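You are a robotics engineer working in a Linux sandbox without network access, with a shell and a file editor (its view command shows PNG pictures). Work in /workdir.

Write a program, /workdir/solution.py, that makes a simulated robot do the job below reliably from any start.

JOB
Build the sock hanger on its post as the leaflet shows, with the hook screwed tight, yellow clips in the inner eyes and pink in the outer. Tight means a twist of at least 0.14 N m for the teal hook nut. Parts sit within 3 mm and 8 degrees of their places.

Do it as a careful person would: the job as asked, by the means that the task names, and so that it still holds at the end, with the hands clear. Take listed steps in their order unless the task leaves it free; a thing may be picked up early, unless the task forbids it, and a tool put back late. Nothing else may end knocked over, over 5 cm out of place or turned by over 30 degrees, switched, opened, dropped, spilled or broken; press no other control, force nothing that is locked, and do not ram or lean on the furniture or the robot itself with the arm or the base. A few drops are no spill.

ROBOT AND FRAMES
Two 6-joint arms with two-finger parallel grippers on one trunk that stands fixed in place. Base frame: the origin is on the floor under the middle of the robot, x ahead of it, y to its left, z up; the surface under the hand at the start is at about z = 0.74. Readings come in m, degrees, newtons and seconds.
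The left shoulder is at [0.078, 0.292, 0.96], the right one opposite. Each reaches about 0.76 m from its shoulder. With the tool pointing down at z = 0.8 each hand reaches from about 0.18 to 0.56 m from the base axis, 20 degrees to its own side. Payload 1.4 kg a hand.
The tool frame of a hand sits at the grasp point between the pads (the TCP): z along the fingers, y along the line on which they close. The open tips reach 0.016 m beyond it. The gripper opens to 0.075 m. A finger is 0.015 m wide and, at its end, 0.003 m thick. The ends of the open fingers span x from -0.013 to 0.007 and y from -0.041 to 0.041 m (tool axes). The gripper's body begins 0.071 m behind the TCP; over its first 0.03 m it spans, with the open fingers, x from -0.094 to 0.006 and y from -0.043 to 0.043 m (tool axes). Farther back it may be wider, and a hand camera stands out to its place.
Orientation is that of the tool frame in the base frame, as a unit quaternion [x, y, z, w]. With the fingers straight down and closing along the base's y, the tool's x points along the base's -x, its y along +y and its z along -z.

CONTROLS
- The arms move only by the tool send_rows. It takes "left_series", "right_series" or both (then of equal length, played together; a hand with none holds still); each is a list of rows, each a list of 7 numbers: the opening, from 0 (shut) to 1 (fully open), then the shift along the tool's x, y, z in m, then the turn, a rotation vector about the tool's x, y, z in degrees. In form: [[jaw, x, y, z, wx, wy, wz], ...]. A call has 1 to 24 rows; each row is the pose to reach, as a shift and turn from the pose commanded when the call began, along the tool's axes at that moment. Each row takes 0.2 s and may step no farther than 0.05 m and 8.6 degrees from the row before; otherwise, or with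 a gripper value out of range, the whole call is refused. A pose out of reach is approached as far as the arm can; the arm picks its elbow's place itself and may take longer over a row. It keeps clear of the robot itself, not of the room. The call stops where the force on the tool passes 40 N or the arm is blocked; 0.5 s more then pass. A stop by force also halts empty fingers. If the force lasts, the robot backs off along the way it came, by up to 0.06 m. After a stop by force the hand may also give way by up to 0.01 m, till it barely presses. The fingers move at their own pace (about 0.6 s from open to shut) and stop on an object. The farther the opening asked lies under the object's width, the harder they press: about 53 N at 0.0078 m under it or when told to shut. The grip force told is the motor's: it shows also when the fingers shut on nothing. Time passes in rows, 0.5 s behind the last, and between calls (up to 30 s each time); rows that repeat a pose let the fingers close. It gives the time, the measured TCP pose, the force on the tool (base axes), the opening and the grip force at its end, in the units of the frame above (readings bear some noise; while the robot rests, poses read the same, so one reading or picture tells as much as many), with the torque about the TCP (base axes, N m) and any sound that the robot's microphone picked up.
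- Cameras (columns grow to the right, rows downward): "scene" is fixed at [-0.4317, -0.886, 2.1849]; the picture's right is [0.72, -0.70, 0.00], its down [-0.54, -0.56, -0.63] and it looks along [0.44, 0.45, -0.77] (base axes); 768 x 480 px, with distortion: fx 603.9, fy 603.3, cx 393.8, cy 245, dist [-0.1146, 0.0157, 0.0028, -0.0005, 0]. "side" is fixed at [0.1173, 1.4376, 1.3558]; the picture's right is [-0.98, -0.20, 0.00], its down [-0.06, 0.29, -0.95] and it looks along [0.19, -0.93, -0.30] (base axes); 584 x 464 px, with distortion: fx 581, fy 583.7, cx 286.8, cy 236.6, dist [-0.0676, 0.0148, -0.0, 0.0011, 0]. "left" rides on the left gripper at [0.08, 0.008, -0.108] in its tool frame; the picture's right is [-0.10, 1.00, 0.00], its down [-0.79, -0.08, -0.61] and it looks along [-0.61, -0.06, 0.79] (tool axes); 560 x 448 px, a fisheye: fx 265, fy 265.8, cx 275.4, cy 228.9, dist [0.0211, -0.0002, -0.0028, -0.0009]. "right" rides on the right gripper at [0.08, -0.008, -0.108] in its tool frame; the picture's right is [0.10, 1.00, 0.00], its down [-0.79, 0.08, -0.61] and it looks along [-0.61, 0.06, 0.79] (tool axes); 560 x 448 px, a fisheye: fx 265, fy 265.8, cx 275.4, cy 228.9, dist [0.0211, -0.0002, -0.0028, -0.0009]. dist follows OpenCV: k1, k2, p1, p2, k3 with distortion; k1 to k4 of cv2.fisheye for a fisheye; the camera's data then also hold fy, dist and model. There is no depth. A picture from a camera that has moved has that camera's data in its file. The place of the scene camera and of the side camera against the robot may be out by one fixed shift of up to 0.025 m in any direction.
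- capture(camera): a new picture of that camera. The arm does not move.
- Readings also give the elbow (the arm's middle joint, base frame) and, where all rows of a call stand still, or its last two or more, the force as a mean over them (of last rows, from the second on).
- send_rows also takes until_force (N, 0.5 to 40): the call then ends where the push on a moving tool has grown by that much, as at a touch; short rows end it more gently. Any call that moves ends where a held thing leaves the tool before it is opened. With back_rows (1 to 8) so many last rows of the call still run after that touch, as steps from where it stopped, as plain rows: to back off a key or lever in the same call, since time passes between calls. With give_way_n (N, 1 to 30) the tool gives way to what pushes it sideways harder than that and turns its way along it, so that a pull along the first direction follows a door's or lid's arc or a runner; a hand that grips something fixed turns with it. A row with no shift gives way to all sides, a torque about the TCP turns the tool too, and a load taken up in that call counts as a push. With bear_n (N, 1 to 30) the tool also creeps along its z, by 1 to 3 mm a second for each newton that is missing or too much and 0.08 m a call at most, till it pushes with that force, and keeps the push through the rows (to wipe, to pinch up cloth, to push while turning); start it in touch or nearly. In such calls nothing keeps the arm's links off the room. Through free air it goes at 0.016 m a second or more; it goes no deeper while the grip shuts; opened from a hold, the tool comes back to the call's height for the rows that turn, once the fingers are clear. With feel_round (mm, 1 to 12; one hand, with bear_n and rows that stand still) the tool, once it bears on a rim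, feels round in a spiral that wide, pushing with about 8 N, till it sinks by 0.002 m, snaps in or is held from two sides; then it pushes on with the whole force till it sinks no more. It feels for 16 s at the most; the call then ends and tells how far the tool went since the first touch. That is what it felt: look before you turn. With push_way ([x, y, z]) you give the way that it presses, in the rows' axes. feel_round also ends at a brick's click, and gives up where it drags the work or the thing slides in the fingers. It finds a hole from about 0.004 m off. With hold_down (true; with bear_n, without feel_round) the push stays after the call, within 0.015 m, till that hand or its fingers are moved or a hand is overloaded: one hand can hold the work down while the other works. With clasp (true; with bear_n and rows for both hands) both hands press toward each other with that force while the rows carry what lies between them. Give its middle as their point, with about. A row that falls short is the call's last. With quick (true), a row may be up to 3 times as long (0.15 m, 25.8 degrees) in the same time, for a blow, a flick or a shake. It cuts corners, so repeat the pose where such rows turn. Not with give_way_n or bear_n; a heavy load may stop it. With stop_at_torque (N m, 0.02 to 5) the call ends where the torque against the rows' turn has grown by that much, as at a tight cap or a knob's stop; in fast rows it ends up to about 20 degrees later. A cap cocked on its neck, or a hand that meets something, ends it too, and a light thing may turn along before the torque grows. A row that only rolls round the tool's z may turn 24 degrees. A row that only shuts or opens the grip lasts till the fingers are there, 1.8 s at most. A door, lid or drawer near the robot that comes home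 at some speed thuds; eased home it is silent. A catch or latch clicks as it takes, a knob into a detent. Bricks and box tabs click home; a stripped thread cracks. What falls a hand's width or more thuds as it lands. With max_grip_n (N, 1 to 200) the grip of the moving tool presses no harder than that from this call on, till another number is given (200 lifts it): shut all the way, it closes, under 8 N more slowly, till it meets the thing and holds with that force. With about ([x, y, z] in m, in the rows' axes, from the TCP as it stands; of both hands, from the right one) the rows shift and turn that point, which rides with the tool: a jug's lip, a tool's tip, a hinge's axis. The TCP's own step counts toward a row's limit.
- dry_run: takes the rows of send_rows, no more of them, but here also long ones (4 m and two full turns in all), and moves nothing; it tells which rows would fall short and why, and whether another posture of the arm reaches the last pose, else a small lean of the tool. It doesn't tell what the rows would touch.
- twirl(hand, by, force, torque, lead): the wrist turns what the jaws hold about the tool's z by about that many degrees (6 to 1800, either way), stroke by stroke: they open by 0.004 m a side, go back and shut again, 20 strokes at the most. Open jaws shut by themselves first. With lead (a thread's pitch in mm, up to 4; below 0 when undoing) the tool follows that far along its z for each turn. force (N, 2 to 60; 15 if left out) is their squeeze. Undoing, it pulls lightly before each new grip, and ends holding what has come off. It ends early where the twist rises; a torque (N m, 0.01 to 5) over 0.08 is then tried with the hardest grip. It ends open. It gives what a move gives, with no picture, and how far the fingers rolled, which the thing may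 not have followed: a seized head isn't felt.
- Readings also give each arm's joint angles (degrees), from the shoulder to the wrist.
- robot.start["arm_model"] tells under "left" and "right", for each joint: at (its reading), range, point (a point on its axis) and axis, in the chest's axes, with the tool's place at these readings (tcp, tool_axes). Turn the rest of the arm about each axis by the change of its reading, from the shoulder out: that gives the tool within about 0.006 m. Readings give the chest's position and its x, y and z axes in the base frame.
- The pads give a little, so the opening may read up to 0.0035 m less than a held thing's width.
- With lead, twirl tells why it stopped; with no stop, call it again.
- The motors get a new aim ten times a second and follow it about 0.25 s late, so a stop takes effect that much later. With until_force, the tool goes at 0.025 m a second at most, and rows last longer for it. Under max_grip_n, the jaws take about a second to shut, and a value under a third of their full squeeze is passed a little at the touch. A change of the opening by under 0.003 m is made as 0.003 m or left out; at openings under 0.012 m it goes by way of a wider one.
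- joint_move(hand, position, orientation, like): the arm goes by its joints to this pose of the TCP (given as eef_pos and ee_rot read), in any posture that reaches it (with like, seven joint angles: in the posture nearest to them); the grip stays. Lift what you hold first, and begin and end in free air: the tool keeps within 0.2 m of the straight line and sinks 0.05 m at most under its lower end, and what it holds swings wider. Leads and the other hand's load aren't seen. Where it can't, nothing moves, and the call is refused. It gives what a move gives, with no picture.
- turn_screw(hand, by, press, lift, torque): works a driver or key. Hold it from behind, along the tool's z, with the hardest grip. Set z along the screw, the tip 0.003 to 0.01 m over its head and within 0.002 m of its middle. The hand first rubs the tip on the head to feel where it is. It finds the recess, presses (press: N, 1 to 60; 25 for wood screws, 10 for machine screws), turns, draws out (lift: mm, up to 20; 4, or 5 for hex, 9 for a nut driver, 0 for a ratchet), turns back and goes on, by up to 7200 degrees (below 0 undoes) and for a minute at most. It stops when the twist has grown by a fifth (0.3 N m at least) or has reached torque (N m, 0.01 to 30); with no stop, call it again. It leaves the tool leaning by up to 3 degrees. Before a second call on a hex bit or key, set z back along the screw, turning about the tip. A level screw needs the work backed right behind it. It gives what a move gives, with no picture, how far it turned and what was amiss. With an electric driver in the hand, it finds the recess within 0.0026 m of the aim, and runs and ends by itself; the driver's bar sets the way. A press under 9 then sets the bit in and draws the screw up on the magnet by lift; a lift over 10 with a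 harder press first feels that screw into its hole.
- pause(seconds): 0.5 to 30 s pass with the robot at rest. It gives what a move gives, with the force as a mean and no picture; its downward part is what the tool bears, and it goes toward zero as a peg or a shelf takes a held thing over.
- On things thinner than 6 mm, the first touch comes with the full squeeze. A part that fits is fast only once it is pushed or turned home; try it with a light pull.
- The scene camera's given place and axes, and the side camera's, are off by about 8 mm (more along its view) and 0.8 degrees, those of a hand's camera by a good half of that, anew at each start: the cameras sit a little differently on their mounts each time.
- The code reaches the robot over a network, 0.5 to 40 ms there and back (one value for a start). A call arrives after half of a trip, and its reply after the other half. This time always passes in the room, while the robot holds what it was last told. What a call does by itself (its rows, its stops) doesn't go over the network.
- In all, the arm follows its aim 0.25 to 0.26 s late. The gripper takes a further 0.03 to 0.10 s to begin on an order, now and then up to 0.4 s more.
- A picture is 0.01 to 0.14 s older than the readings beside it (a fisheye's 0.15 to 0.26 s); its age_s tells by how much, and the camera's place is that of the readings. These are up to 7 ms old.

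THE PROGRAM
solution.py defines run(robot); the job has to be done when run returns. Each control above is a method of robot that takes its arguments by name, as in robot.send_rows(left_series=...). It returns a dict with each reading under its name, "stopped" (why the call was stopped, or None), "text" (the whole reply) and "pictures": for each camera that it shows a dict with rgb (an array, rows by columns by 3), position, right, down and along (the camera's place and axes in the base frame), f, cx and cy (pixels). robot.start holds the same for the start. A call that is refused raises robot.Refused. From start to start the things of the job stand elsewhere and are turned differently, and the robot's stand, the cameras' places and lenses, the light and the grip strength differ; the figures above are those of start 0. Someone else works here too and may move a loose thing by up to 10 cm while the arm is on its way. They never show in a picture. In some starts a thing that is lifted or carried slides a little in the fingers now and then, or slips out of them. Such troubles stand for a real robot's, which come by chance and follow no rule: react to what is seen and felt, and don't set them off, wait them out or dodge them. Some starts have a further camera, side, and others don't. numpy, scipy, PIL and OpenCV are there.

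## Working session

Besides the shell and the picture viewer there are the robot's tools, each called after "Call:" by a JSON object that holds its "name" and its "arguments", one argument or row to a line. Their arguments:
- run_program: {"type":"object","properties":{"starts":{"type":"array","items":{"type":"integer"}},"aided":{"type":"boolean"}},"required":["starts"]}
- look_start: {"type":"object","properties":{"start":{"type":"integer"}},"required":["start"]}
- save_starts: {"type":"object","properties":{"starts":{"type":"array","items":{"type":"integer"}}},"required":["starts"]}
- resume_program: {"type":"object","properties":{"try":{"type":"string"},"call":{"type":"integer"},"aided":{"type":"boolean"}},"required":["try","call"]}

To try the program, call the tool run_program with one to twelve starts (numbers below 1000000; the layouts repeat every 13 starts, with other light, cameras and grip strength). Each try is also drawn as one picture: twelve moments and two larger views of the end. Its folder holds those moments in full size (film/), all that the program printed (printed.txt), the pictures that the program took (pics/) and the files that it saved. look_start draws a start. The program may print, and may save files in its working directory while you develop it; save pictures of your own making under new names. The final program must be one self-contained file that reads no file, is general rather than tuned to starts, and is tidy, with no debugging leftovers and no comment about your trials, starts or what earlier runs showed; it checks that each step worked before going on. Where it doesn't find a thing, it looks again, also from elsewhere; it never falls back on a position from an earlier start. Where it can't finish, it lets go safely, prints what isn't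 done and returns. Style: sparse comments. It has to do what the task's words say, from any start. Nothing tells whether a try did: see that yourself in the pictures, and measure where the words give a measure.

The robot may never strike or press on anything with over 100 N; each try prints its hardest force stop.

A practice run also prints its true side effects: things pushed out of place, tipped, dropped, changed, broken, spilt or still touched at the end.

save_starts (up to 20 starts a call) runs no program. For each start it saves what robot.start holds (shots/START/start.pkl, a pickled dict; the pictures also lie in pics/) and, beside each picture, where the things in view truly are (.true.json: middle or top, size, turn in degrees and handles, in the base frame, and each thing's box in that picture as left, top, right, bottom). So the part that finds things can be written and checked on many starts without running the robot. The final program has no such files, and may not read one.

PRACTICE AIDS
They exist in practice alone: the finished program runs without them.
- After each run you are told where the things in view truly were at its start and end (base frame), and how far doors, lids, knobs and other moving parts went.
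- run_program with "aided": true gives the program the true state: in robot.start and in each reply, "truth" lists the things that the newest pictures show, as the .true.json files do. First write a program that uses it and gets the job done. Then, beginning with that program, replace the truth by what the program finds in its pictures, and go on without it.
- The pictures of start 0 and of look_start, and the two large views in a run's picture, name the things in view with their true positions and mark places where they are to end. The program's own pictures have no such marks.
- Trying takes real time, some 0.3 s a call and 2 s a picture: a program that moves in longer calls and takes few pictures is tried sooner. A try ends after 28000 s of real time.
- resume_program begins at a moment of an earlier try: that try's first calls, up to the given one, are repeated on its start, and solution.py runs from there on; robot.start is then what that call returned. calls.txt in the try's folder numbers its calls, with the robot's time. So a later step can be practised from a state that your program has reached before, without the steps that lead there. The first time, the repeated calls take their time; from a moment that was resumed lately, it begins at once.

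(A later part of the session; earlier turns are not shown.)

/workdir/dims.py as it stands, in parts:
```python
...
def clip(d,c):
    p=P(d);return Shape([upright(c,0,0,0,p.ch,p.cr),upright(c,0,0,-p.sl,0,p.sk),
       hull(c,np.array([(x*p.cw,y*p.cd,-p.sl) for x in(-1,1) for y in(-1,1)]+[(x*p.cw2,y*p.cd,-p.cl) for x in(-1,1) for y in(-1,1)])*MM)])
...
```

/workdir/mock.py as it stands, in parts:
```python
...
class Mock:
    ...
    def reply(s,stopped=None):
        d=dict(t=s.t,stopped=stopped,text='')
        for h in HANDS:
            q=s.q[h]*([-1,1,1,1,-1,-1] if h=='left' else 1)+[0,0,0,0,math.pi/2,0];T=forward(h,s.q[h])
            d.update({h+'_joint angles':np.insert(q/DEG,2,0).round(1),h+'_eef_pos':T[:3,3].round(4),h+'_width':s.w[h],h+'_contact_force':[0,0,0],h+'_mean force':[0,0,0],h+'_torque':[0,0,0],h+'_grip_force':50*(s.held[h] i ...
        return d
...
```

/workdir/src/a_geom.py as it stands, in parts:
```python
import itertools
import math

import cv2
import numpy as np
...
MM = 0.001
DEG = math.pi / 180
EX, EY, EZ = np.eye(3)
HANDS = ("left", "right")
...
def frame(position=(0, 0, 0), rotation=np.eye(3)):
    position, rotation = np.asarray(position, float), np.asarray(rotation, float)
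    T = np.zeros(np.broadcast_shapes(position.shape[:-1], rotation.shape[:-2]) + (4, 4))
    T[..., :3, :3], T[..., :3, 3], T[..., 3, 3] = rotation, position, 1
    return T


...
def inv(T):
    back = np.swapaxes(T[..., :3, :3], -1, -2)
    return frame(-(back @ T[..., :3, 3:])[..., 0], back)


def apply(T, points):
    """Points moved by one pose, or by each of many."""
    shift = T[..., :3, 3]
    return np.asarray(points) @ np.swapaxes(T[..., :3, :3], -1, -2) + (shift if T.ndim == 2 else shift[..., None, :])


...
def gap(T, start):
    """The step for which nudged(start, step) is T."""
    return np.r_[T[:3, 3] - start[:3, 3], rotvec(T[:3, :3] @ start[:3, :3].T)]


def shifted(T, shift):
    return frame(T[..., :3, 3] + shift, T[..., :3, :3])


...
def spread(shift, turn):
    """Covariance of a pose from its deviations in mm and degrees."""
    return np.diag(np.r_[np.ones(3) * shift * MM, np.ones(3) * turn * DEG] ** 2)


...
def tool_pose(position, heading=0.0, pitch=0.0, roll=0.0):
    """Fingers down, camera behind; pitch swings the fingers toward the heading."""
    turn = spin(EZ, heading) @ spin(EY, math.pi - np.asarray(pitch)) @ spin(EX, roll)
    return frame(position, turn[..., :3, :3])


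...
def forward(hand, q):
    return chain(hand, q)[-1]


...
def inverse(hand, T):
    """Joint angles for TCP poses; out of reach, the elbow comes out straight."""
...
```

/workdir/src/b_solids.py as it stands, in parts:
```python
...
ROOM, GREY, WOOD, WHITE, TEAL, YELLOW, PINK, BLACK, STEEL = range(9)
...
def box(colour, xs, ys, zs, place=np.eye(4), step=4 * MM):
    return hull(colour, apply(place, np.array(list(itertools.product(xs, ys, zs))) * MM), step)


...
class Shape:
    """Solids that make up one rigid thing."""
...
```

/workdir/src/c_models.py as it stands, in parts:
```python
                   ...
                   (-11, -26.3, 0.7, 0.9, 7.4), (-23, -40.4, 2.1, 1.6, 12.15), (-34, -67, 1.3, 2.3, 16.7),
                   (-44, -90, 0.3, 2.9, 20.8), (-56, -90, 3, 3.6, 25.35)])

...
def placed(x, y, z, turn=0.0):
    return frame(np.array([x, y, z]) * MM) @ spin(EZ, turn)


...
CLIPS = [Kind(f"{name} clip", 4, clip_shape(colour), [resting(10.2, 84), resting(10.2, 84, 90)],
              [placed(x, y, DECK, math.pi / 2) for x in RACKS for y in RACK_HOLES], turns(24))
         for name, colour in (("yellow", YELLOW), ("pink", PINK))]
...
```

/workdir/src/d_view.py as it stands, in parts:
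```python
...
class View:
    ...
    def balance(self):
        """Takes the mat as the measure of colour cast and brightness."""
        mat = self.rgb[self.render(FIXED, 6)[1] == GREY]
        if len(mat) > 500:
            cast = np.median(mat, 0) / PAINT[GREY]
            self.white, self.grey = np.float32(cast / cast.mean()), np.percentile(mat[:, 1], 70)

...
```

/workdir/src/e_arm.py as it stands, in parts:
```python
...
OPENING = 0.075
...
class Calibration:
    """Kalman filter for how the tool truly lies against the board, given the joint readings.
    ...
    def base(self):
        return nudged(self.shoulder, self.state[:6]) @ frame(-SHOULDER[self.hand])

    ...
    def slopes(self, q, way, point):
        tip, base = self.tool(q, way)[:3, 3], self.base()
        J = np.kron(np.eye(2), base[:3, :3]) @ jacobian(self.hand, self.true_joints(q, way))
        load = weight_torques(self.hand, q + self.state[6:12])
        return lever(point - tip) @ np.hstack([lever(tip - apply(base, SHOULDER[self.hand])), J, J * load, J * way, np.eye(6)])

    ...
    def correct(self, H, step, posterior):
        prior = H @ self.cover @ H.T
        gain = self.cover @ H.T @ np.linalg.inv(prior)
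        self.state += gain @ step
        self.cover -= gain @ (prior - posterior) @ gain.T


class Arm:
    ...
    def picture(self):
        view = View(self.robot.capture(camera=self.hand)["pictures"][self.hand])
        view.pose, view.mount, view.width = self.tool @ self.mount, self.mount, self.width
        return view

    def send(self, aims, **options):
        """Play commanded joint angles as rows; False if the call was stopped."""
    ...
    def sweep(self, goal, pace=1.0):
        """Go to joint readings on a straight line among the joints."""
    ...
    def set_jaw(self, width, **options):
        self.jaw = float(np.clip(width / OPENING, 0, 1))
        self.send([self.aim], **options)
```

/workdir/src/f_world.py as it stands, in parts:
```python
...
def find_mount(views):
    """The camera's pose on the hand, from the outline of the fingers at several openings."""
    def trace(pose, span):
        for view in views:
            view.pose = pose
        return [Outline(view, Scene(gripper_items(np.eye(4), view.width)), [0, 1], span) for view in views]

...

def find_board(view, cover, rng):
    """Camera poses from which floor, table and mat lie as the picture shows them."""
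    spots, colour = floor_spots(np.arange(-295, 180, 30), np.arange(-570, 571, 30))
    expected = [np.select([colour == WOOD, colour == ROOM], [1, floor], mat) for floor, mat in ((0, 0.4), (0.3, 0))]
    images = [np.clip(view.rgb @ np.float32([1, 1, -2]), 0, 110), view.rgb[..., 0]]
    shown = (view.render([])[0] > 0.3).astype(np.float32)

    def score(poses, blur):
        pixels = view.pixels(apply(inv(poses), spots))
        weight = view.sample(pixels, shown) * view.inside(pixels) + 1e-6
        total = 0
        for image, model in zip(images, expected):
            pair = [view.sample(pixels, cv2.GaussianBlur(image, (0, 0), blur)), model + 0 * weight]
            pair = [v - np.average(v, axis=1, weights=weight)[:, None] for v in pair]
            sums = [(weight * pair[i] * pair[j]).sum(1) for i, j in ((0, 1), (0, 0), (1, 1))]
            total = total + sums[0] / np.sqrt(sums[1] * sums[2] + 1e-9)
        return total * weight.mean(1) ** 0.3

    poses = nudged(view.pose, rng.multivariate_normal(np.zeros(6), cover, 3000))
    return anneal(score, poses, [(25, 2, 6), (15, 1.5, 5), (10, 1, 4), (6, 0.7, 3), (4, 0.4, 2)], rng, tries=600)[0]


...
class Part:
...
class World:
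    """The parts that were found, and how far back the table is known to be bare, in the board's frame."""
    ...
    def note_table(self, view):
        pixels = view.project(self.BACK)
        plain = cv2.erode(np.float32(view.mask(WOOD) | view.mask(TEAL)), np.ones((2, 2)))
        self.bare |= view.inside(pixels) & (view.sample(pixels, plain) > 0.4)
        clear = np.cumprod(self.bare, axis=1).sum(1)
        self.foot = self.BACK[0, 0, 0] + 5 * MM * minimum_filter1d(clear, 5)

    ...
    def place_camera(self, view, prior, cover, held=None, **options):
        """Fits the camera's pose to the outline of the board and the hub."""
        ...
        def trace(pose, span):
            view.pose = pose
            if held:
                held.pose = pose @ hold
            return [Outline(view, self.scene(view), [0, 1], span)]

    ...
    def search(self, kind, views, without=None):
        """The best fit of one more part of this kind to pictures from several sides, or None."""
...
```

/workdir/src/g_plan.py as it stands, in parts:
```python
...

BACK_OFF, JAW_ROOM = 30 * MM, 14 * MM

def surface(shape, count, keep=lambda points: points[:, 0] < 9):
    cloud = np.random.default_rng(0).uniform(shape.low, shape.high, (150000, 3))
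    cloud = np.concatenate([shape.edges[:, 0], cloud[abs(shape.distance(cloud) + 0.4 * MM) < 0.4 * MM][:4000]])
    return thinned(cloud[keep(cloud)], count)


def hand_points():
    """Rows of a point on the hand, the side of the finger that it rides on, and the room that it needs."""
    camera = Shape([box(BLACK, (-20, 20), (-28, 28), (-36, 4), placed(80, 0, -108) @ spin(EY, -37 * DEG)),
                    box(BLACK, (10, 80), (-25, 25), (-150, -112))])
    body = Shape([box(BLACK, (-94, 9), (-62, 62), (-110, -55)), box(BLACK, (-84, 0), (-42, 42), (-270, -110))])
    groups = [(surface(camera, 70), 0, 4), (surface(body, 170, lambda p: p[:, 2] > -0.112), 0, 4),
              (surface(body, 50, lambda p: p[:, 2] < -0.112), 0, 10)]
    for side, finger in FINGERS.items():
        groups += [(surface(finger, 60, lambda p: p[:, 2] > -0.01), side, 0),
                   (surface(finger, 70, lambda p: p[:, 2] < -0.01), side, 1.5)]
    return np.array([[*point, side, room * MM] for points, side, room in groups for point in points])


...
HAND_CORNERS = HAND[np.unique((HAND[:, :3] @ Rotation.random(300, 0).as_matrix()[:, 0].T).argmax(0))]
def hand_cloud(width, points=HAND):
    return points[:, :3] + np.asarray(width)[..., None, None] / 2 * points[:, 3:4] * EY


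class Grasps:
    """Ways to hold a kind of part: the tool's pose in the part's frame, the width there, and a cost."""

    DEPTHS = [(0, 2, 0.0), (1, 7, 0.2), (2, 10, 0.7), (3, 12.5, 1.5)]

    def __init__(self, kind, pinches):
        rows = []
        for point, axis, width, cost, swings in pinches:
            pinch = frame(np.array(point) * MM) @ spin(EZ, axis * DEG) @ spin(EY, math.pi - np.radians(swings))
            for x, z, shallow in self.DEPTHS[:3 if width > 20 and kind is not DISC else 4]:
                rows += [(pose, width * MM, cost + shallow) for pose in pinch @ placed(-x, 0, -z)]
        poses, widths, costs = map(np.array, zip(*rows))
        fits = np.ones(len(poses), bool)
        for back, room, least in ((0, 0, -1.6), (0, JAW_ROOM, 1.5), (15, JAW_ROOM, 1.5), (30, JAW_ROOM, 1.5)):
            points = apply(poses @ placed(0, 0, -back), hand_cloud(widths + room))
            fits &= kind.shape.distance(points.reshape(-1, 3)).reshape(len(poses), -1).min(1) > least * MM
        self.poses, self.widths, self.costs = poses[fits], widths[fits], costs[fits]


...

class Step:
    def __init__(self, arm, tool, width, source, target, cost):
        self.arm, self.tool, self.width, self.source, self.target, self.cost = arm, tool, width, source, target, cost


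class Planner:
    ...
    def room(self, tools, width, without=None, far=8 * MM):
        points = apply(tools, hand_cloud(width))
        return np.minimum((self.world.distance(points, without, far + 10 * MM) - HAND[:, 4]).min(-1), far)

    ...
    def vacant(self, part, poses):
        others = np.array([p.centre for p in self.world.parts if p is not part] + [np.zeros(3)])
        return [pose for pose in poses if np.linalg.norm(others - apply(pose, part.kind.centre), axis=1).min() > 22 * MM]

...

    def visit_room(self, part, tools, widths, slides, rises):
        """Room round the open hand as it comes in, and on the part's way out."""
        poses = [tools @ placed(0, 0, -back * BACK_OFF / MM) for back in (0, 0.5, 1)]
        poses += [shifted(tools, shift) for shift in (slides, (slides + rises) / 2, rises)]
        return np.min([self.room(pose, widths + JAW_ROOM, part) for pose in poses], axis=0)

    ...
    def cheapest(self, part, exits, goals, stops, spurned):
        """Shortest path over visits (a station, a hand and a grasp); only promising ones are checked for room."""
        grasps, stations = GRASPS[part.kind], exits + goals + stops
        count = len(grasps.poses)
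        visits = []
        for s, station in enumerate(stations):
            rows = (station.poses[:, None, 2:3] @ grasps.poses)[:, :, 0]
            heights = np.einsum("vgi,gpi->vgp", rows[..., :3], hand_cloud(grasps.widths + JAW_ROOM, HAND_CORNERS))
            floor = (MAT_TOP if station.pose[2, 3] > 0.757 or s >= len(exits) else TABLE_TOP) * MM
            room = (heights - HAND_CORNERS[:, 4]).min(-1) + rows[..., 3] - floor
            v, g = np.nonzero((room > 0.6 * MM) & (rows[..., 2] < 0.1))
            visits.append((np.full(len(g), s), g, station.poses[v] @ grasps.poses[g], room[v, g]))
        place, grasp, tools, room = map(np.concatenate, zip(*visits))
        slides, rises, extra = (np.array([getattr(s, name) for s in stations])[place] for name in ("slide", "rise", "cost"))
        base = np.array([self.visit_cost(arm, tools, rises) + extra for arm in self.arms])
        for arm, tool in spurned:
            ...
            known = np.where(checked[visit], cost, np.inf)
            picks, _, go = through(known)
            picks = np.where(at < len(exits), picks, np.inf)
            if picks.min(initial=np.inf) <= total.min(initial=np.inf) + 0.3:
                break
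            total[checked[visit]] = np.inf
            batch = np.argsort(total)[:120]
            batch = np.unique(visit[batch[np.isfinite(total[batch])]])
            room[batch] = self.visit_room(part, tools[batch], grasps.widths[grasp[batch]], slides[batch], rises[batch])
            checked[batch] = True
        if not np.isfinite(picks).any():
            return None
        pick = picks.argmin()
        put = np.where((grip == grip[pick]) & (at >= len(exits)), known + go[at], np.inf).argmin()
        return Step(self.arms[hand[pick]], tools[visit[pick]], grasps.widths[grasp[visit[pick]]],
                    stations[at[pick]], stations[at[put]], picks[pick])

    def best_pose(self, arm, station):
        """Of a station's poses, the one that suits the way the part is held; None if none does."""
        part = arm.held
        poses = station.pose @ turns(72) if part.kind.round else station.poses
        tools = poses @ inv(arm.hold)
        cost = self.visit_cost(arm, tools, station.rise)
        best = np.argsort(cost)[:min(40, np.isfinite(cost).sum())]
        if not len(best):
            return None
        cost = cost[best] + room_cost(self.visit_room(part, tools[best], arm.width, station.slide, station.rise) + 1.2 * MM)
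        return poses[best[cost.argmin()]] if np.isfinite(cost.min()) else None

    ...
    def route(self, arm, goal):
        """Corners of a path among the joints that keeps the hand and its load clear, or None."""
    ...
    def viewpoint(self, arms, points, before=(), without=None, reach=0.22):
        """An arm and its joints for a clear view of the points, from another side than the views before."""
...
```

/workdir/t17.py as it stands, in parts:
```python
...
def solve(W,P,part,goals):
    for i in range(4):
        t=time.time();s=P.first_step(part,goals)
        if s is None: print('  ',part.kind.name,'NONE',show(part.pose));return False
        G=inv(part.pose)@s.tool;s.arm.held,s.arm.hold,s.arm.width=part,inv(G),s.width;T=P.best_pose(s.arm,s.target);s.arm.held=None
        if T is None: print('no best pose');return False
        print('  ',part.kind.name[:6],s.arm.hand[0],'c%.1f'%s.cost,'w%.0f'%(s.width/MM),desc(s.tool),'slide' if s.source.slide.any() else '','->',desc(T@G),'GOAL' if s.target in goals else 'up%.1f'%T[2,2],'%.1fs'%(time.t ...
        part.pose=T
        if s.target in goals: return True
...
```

```bash
cd /workdir; python3 - <<'E'
s=open('src/g_plan.py').read()
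s=s.replace('''body = Shape([box(BLACK, (-94, 9), (-62, 62), (-110, -55)), box(BLACK, (-84, 0), (-42, 42), (-270, -110))])
    groups = [(surface(camera, 70), 0, 4), (surface(body, 170, lambda p: p[:, 2] > -0.112), 0, 4),''','''body = Shape([box(BLACK, (-94, 7), (-43, 43), (-110, -71)), box(BLACK, (-90, 7), (-22, 22), (-71, -55)),
                  box(BLACK, (-84, 0), (-42, 42), (-270, -110))])
    groups = [(surface(camera, 70), 0, 4), (surface(body, 200, lambda p: p[:, 2] > -0.112), 0, 2),''')
s=s.replace("(surface(finger, 70, lambda p: p[:, 2] < -0.01), side, 1.5)","(surface(finger, 100, lambda p: p[:, 2] < -0.01), side, 1)")
s=s.replace('''                rows += [(pose, width * MM, cost + shallow) for pose in pinch @ placed(-x, 0, -z)]
        poses, widths, costs = map(np.array, zip(*rows))''','''                rows += [(pose, width * MM, (width + spare) * MM, cost + shallow + tight) for pose in pinch @ placed(-x, 0, -z)
                         for spare, tight in self.SPARES[:2 if kind in CLIPS else 1]]
        poses, widths, openings, costs = map(np.array, zip(*rows))''')
s=s.replace('''        for back, room, least in ((0, 0, -1.6), (0, JAW_ROOM, 1.5), (15, JAW_ROOM, 1.5), (30, JAW_ROOM, 1.5)):
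            points = apply(poses @ placed(0, 0, -back), hand_cloud(widths + room))''','''        for back, width, least in ((0, widths, -1.6), (0, openings, 1.5), (15, openings, 1.5), (30, openings, 1.5)):
            points = apply(poses @ placed(0, 0, -back), hand_cloud(width))''')
s=s.replace("self.poses, self.widths, self.costs = poses[fits], widths[fits], costs[fits]","self.poses, self.widths, self.openings, self.costs = poses[fits], widths[fits], openings[fits], costs[fits]")
s=s.replace("(3, 12.5, 1.5)]\n","(3, 12.5, 1.5)]\n    SPARES = [(14, 0), (7, 1)]\n")
s=s.replace("BACK_OFF, JAW_ROOM = 30 * MM, 14 * MM","BACK_OFF = 30 * MM")
s=s.replace('''    def visit_room(self, part, tools, widths, slides, rises):
        """Room round the open hand as it comes in, and on the part's way out."""
        poses = [tools @ placed(0, 0, -back * BACK_OFF / MM) for back in (0, 0.5, 1)]
        poses += [shifted(tools, shift) for shift in (slides, (slides + rises) / 2, rises)]
        return np.min([self.room(pose, widths + JAW_ROOM, part) for pose in poses], axis=0)''','''    def visit_room(self, part, tools, widths, openings, slides, rises):
        """Room round the open hand as it comes in, and round the shut one on the part's way out."""
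        rooms = [self.room(tools @ frame(-back * BACK_OFF * EZ), openings, part) for back in (0, 0.5, 1)]
        rooms += [self.room(shifted(tools, shift), widths, part) for shift in (slides / 2, slides, (slides + rises) / 2, rises)]
        return np.min(rooms, axis=0)''')
s=s.replace("hand_cloud(grasps.widths + JAW_ROOM, HAND_CORNERS)","hand_cloud(grasps.openings, HAND_CORNERS)")
s=s.replace("self.visit_room(part, tools[batch], grasps.widths[grasp[batch]], slides[batch], rises[batch])","self.visit_room(part, tools[batch], grasps.widths[grasp[batch]], grasps.openings[grasp[batch]],\n                                          slides[batch], rises[batch])")
s=s.replace('''        return Step(self.arms[hand[pick]], tools[visit[pick]], grasps.widths[grasp[visit[pick]]],
                    stations[at[pick]], stations[at[put]], picks[pick])''','''        g = grasp[visit[pick]]
        return Step(self.arms[hand[pick]], tools[visit[pick]], grasps.widths[g], grasps.openings[g],
                    stations[at[pick]], stations[at[put]], picks[pick])''')
s=s.replace('''class Step:
    def __init__(self, arm, tool, width, source, target, cost):
        self.arm, self.tool, self.width, self.source, self.target, self.cost = arm, tool, width, source, target, cost
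''','''Step = namedtuple("Step", "arm tool width opening source target cost")
''')
s=s.replace("def best_pose(self, arm, station):","def best_pose(self, arm, station, opening):").replace("tools[best], arm.width, station.slide","tools[best], arm.width, opening, station.slide")
open('src/g_plan.py','w').write(s)
s=open('src/a_geom.py').read()
s=s.replace("import math\n","import math\nfrom collections import namedtuple\n");open('src/a_geom.py','w').write(s)
s=open('t17.py').read()
s=s.replace("P.best_pose(s.arm,s.target)","P.best_pose(s.arm,s.target,s.opening)").replace("'w%.0f'%(s.width/MM)","'w%.0f/%.0f'%(s.width/MM,s.opening/MM)");open('t17.py','w').write(s)
s=open('src/c_models.py').read()
s=s.replace("(-56, -90, 3, 3.6, 25.35)])","(-56, -90, 3, 3.6, 25.35)])")
E
python3 t17.py 2 4 1 | grep -v "hanger\|clamp"
```

```text
layout 2
   yellow r c20.5 w12/26 at [ -97. -103.  767.] tilt 46 head 26 slide -> at [-125.   32.  767.] tilt 46 head 90 up0.1 2.9s
   yellow r c8.2 w22/36 at [-125.   78.  769.] tilt 14 head 90  -> at [-103. -207.  830.] tilt 70 head 15 GOAL 0.2s
   yellow r c21.2 w12/19 at [ -18. -374.  767.] tilt 16 head -137  -> at [-125.   12.  768.] tilt 16 head 90 up0.1 2.7s
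   yellow r c8.2 w22/36 at [-125.  -33.  769.] tilt 14 head -90  -> at [-104. -311.  830.] tilt 70 head -10 GOAL 0.2s
   yellow r c23.2 w11/25 at [-133. -273.  766.] tilt 45 head -62 slide -> at [-125.   77.  765.] tilt 46 head 90 up0.1 3.3s
   yellow r c8.2 w22/36 at [-125.  143.  769.] tilt 14 head 90  -> at [   8. -199.  830.] tilt 70 head -40 GOAL 0.2s
   pink clip NONE [  40.9 -219.8  759.9] z[-0.82 -0.54  0.16] x[ 0.55 -0.84 -0.03]
   hook nut NONE [138.2 366.9 762.5] z[-0.87 -0.49 -0.01] x[-0.44  0.78  0.44]
   yellow clip NONE [ -95. -313.  817.] z[0. 0. 1.] x[0. 1. 0.]
   pink c r c8.7 w22/36 at [ -96. -368.  834.] tilt 2 head -88  -> at [-96.  97. 845.] tilt 0 head 110 GOAL 2.4s
layout 4
   yellow r c19.4 w12/26 at [  23. -251.  857.] tilt 36 head 34  -> at [-125.   32.  767.] tilt 46 head 90 up0.1 2.3s
   yellow r c8.3 w22/36 at [-125.   78.  769.] tilt 14 head 90  -> at [   8. -199.  830.] tilt 70 head -40 GOAL 0.2s
   pink c r c16.4 w22/36 at [ -38. -258.  770.] tilt 25 head -2  -> at [-125.    6.  770.] tilt 26 head 90 up0.1 1.7s
   pink c r c8.3 w22/36 at [-125.   13.  769.] tilt 14 head 90  -> at [ -98. -251.  830.] tilt 70 head -70 GOAL 0.2s
   pink c r c19.5 w12/26 at [  53. -193.  768.] tilt 8 head 30 slide -> at [-125.   10.  768.] tilt 6 head 90 up0.1 4.8s
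   pink c r c8.5 w22/36 at [-125.  -35.  768.] tilt 24 head -90  -> at [   7. -258.  832.] tilt 60 head -10 GOAL 0.3s
   pink c r c9.0 w22/36 at [  63. -277.  767.] tilt 34 head 72  -> at [   9. -312.  833.] tilt 50 head -10 GOAL 0.1s
   hook n l c14.9 w28/42 at [112. 274. 774.] tilt 15 head 10  -> at [-76. 329. 774.] tilt 18 head -90 up-0.2 1.8s
   hook n l c7.5 w28/42 at [-76. 323. 769.] tilt 32 head -90  -> at [  0.   6. 856.] tilt 70 head -90 GOAL 0.2s
   yellow clip NONE [  15.1 -367.2  817.1] z[0. 0. 1.] x[ 0.17  0.99 -0.01]
   pink clip NONE [ -94.9 -367.2  814.9] z[-0.02  0.01  1.  ] x[-0.1   0.99 -0.02]
layout 1
   yellow r c7.0 w22/36 at [-111. -168.  834.] tilt 4 head -63 slide -> at [ -95. -207.  835.] tilt 0 head -90 GOAL 2.0s
   yellow clip NONE [  21.4 -360.4  760. ] z[-0.89  0.44  0.12] x[0.14 0.02 0.99]
   hook n l c15.9 w28/42 at [-123.  419.  768.] tilt 5 head -62  -> at [-74. 302. 771.] tilt 2 head -90 up-0.2 1.8s
   hook n l c8.9 w28/42 at [-74. 306. 770.] tilt 22 head 90  -> at [ -2.   6. 855.] tilt 80 head -75 GOAL 0.2s
   yellow clip NONE [  21.4 -360.4  760. ] z[-0.89  0.44  0.12] x[0.14 0.02 0.99]
   pink c r c8.6 w22/36 at [ -95. -364.  834.] tilt 1 head 72  -> at [-96.  97. 845.] tilt 0 head 120 GOAL 2.4s
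```

```bash
cd /workdir; python3 - <<'E'
s=open('src/g_plan.py').read()
s=s.replace('''        others = np.array([p.centre for p in self.world.parts if p is not part] + [np.zeros(3)])''','''        others = np.array([p.centre for p in self.world.parts if p is not part and p.kind.round == part.kind.round] + [np.zeros(3)])''')
open('src/g_plan.py','w').write(s)
E
cat > src/h_job.py <<'E'
from g_plan import *
from dbg import *  # dbg


# ---------------------------------------------------------------- seeing and moving

PARKED = {"left": np.radians([50, 5, 88, 78, 0, 0]), "right": np.radians([-50, 5, 88, 78, 0, 0])}
SURVEY = np.array([(-40, -330, 770), (-40, -200, 770), (-70, 260, 760), (50, 350, 760)]) * MM
AROUND_SPOT = np.array([(x, y, 0) for x in (-50, -15, 15, 50) for y in (-40, 0, 40)]) * MM


class Mishap(Exception):
    pass


class Station_:
    pass


class Worker:
    """Finds the board and the parts, and moves the hands among them."""

    def __init__(self, robot):
        self.robot, self.world = robot, World()
        self.arms = [Arm(robot, hand) for hand in HANDS]
        self.planner = Planner(self.world, self.arms)

    def park(self, arm):
        if abs(arm.q - PARKED[arm.hand]).max() > 4 * DEG:
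            self.travel(arm, PARKED[arm.hand])

    def travel(self, arm, joints):
        corners = self.planner.route(arm, joints)
        if corners is None:
            raise Mishap("no clear way for the hand")
        for corner in corners:
            if not arm.sweep(corner, 0.7 if arm.held else 1.0):
                raise Mishap(f"the hand was stopped: {arm.reply['stopped']}")

    def go(self, arm, joints):
        self.park(self.arms[arm is self.arms[0]])
        self.travel(arm, joints)

    def look(self, arm, view=None, start=None):
        """A picture whose camera is placed against the board; it also corrects the arm's calibration."""
        view, calibration = view or arm.picture(), arm.calibration
        view.mount, view.pose = arm.mount, arm.tool @ arm.mount
        prior = view.pose
        if arm.held:
            arm.held.pose = arm.tool @ arm.hold
        H = calibration.slopes(arm.q, arm.way, prior[:3, 3])
        cover = H @ calibration.cover @ H.T
        span = np.clip(800 * math.sqrt(np.trace(cover[:3, :3]) / 0.2 ** 2 + np.trace(cover[3:, 3:])), 9, 30)
        fit = self.world.place_camera(view, prior, cover, arm.held, start=start, spans=(round(span), 6, 3)[start is not None:])
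        log("look", arm.hand[0], "%.2f" % fit.share, fit.count, "span %d" % span, gap(fit.pose @ inv(arm.mount), arm.tool) / U)  # dbg
        view.placed = fit.share > 0.5 and fit.count > 20
        if view.placed:
            calibration.correct(H, gap(fit.pose, prior), fit.cover)
        view.pose = arm.tool @ arm.mount
        if arm.held:
            arm.held.pose = arm.tool @ arm.hold
        view.balance()
        self.world.note_table(view)
        keep(view)  # dbg
        return view

    def wake(self):
        """Calibrates each hand's camera on its fingers and finds the board with it."""
        for arm in self.arms:
            tool = forward(arm.hand, arm.q)
            if tool[2, 3] < 0.97:
                arm.sweep(inverse(arm.hand, shifted(tool, [-0.02, 0, 0.99 - tool[2, 3]])))
        self.arms[0].sweep(PARKED["left"])
        board, cover = frame([0.48, -0.2, 0]), spread((70, 90, 8), (1, 1, 5))
        for arm, sides in zip(self.arms[::-1], ((-0.3, -0.18, -0.4), (0.08, 0.2, 0.03))):
            for y in sides:
                arm.sweep(inverse(arm.hand, tool_pose([0.36, y, 0.97], 0, 5 * DEG)))
                views = []
                for width in (12 * MM, 40 * MM, OPENING):
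                    arm.set_jaw(width)
                    views.append(arm.picture())
                arm.mount = find_mount(views).pose
                arm.calibration = Calibration(arm.hand, board)
                arm.calibration.cover[:6, :6] = cover
                if self.find_board(arm, views[-1]):
                    break
            else:
                raise Mishap("the work board was not found")
            board, cover = inv(arm.calibration.base()), spread((30, 30, 8), (1, 1, 5))
            arm.sweep(PARKED[arm.hand])

    def find_board(self, arm, view):
        view.mount, view.pose = arm.mount, arm.tool @ arm.mount
        H = arm.calibration.slopes(arm.q, arm.way, view.pose[:3, 3])
        rough, fits = rough_camera(view, H @ arm.calibration.cover @ H.T, self.world.rng), []
        for shift in sorted(range(-280, 281, 35), key=abs):
            fits.append(self.world.place_camera(view, shifted(rough, shift * MM * EY), spread(12, 2.5)))
            if fits[-1].share > 0.76:
                break
        best = max(fits, key=lambda fit: fit.share * (fit.count > 150))
        log("board", [round(f.share, 2) for f in fits], best.count)  # dbg
        return best.share > 0.66 and self.look(arm, view, best.pose).placed

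    def inspect(self, points, count, arms=None, without=None, reach=0.22):
        """Pictures of some points from different sides."""
        views = []
        for _ in range(count):
            arm, joints = self.planner.viewpoint(arms or self.arms, points, views, without, reach)
            if arm:
                arms = [arm]
                arm.set_jaw(OPENING)
                self.go(arm, joints)
                views.append(self.look(arm))
        return views

    def missing(self, kind):
        return kind.count - sum(part.kind is kind for part in self.world.parts)

    def discover(self, views):
        for kind in KINDS:
            while self.missing(kind):
                fit = self.world.search(kind, views)
                if fit is None:
                    break
                self.world.parts.append(Part(kind, fit.pose, fit.cover))
                log("found", kind.name, show(fit.pose), "%.2f" % fit.share, fit.count)  # dbg

    def survey(self):
        """Looks over the board until every part is found."""
        views = []
        spots = SURVEY
        for _ in range(4):
            for spot in spots:
                views += self.inspect(spot + AROUND_SPOT, 2)
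            self.discover(views[-12:])
            if not any(map(self.missing, KINDS)):
                return
            spots = SURVEY + self.world.rng.uniform(-1, 1, SURVEY.shape) * [0.1, 0.1, 0]
E
python3 - <<'E'
s=open('/workdir/src/h_job.py').read().replace("class Station_:\n    pass\n\n\n","");open('/workdir/src/h_job.py','w').write(s)
s=open('/workdir/src/f_world.py').read().replace("def find_board(view, cover, rng):\n    \"\"\"Camera poses from","def rough_camera(view, cover, rng):\n    \"\"\"The camera pose from").replace("rng, tries=600)[0]\n","rng, tries=600)[0][0]\n");open('/workdir/src/f_world.py','w').write(s)
s=open('/workdir/src/e_arm.py').read().replace('''        self.jaw = float(np.clip(width / OPENING, 0, 1))
        self.send([self.aim], **options)''','''        jaw, self.jaw = self.jaw, float(np.clip(width / OPENING, 0, 1))
        if jaw != self.jaw:
            self.send([self.aim], **options)''');open('/workdir/src/e_arm.py','w').write(s)
E
cat > src/dbg.py <<'E'
from a_geom import *
import pickle,time,copy,os
np.set_printoptions(precision=1,suppress=True,linewidth=200)
U=np.r_[[MM]*3,[DEG]*3]
KEPT=[];T0=time.time();CLOCK=[None]
def log(*a):
    with open('log.txt','a') as f: print('%4d'%(time.time()-T0),CLOCK[0]() if CLOCK[0] else '',*a,file=f)
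def show(T): return '%s z%s x%s'%((T[:3,3]/MM).round(1),np.array2string(T[:3,2],precision=2),np.array2string(T[:3,0],precision=2))
def desc(T): return 'at %s tilt %.0f head %.0f'%((T[:3,3]/MM).round(),math.acos(min(1,-T[2,2]))/DEG,math.atan2(-T[0,1],T[1,1])/DEG)
def keep(v):
    v=copy.copy(v);v.rgb=v.rgb.astype(np.uint8);os.makedirs('views',exist_ok=True);KEPT.append(0);pickle.dump(v,open('views/%03d.pkl'%(len(KEPT)-1),'wb'))
E
cat > solution.py <<'E'
import sys; sys.path.insert(0,'/workdir/src')
from h_job import *
def run(robot):
    w=Worker(robot);w.wake();w.survey()
    pickle.dump([[p.kind.name,p.pose] for p in w.world.parts],open('parts.pkl','wb'));pickle.dump((w.world.bare,[a.calibration for a in w.arms]),open('state.pkl','wb'))
    print(len(w.world.parts),len(KEPT))
E
mkdir -p layouts; cp /tmp/parts2.pkl layouts/2.pkl; rm -f /tmp/mock/log.txt; python3 mock.py 2; cat /tmp/mock/log.txt
```

```text
14 10
mock: sim 57 s, 36 calls, real 44 s
   3  board [np.float64(0.29), np.float64(0.26), np.float64(0.83)] 617
   3  look r 0.84 618 span 30 [-36.    3.4  -1.4  -2.1  -1.3   0.3]
   6  board [np.float64(0.87)] 634
   6  look l 0.87 634 span 30 [ 16.6 -22.3  15.9  -6.7  -4.7  -2.8]
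   7  look r 0.93 147 span 30 [-3.7 -1.8 -3.2  0.1  0.2 -0. ]
   8  look r 0.96 304 span 11 [-0.   1.   0.1  0.2 -0.1  0.1]
   9  look r 0.94 317 span 13 [ 0.2  0.2  1.1 -0.1 -0.3 -0. ]
  10  look r 0.93 316 span 12 [-1.7 -2.4 -0.4  0.2  0.2 -0.5]
  11  look l 0.72 176 span 30 [-0.6  3.9 -3.1 -0.5 -0.   0.2]
  12  look l 0.69 176 span 14 [1.3 3.5 0.6 0.1 0.1 0.6]
  12  look l 0.79 116 span 16 [ 0.9 -0.2  0.6  0.1 -0.3  0. ]
  13  look l 0.73 211 span 9 [-0.5 -0.6  0.1 -0.1  0.  -0. ]
  16  found hanger arm [-134.9  313.2  759.3] z[0.   0.01 1.  ] x[ 1.  0. -0.] 1.00 425
  19  found hanger arm [-134.9  370.2  759.2] z[0.   0.02 1.  ] x[ 1.  0. -0.] 1.00 368
  21  found hanger arm [-134.9  256.2  759.2] z[-0.    0.01  1.  ] x[ 1. -0.  0.] 1.00 301
  23  found hanger arm [-134.8  199.3  759.2] z[ 0.   -0.01  1.  ] x[ 1. -0. -0.] 1.00 307
  25  found clamp disc [ 65.3 235.4 756.5] z[-0. -0.  1.] x[1.   0.02 0.  ] 1.00 308
  26  found hook nut [138.1 367.  762.5] z[-0.87 -0.49 -0.01] x[-0.44  0.78  0.44] 1.00 246
  28  found yellow clip [  14.7 -259.1  816.9] z[-0.01  0.01  1.  ] x[-0.03  1.   -0.01] 1.00 171
  30  found yellow clip [   5.9 -351.2  758.9] z[0.72 0.68 0.1 ] x[ 0.16 -0.31  0.94] 1.00 182
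  31  found yellow clip [-66.3 -87.5 758.8] z[0.89 0.45 0.09] x[-0.18  0.16  0.97] 0.97 113
  33  found yellow clip [-107.5 -320.4  759.1] z[ 0.47 -0.88  0.09] x[0.88 0.48 0.05] 0.98 94
  35  found pink clip [  14.4 -312.8  817.1] z[0.   0.01 1.  ] x[ 0.08  1.   -0.01] 1.00 193
  37  found pink clip [ -94.9 -258.8  815.5] z[-0.01  0.    1.  ] x[-0.05  1.   -0.  ] 1.00 98
  39  found pink clip [ -95.5 -366.6  815.9] z[-0.02  0.02  1.  ] x[-0.    1.   -0.02] 1.00 79
  40  found pink clip [  41.  -219.8  759.7] z[-0.82 -0.55  0.16] x[ 0.55 -0.84 -0.04] 1.00 64
```

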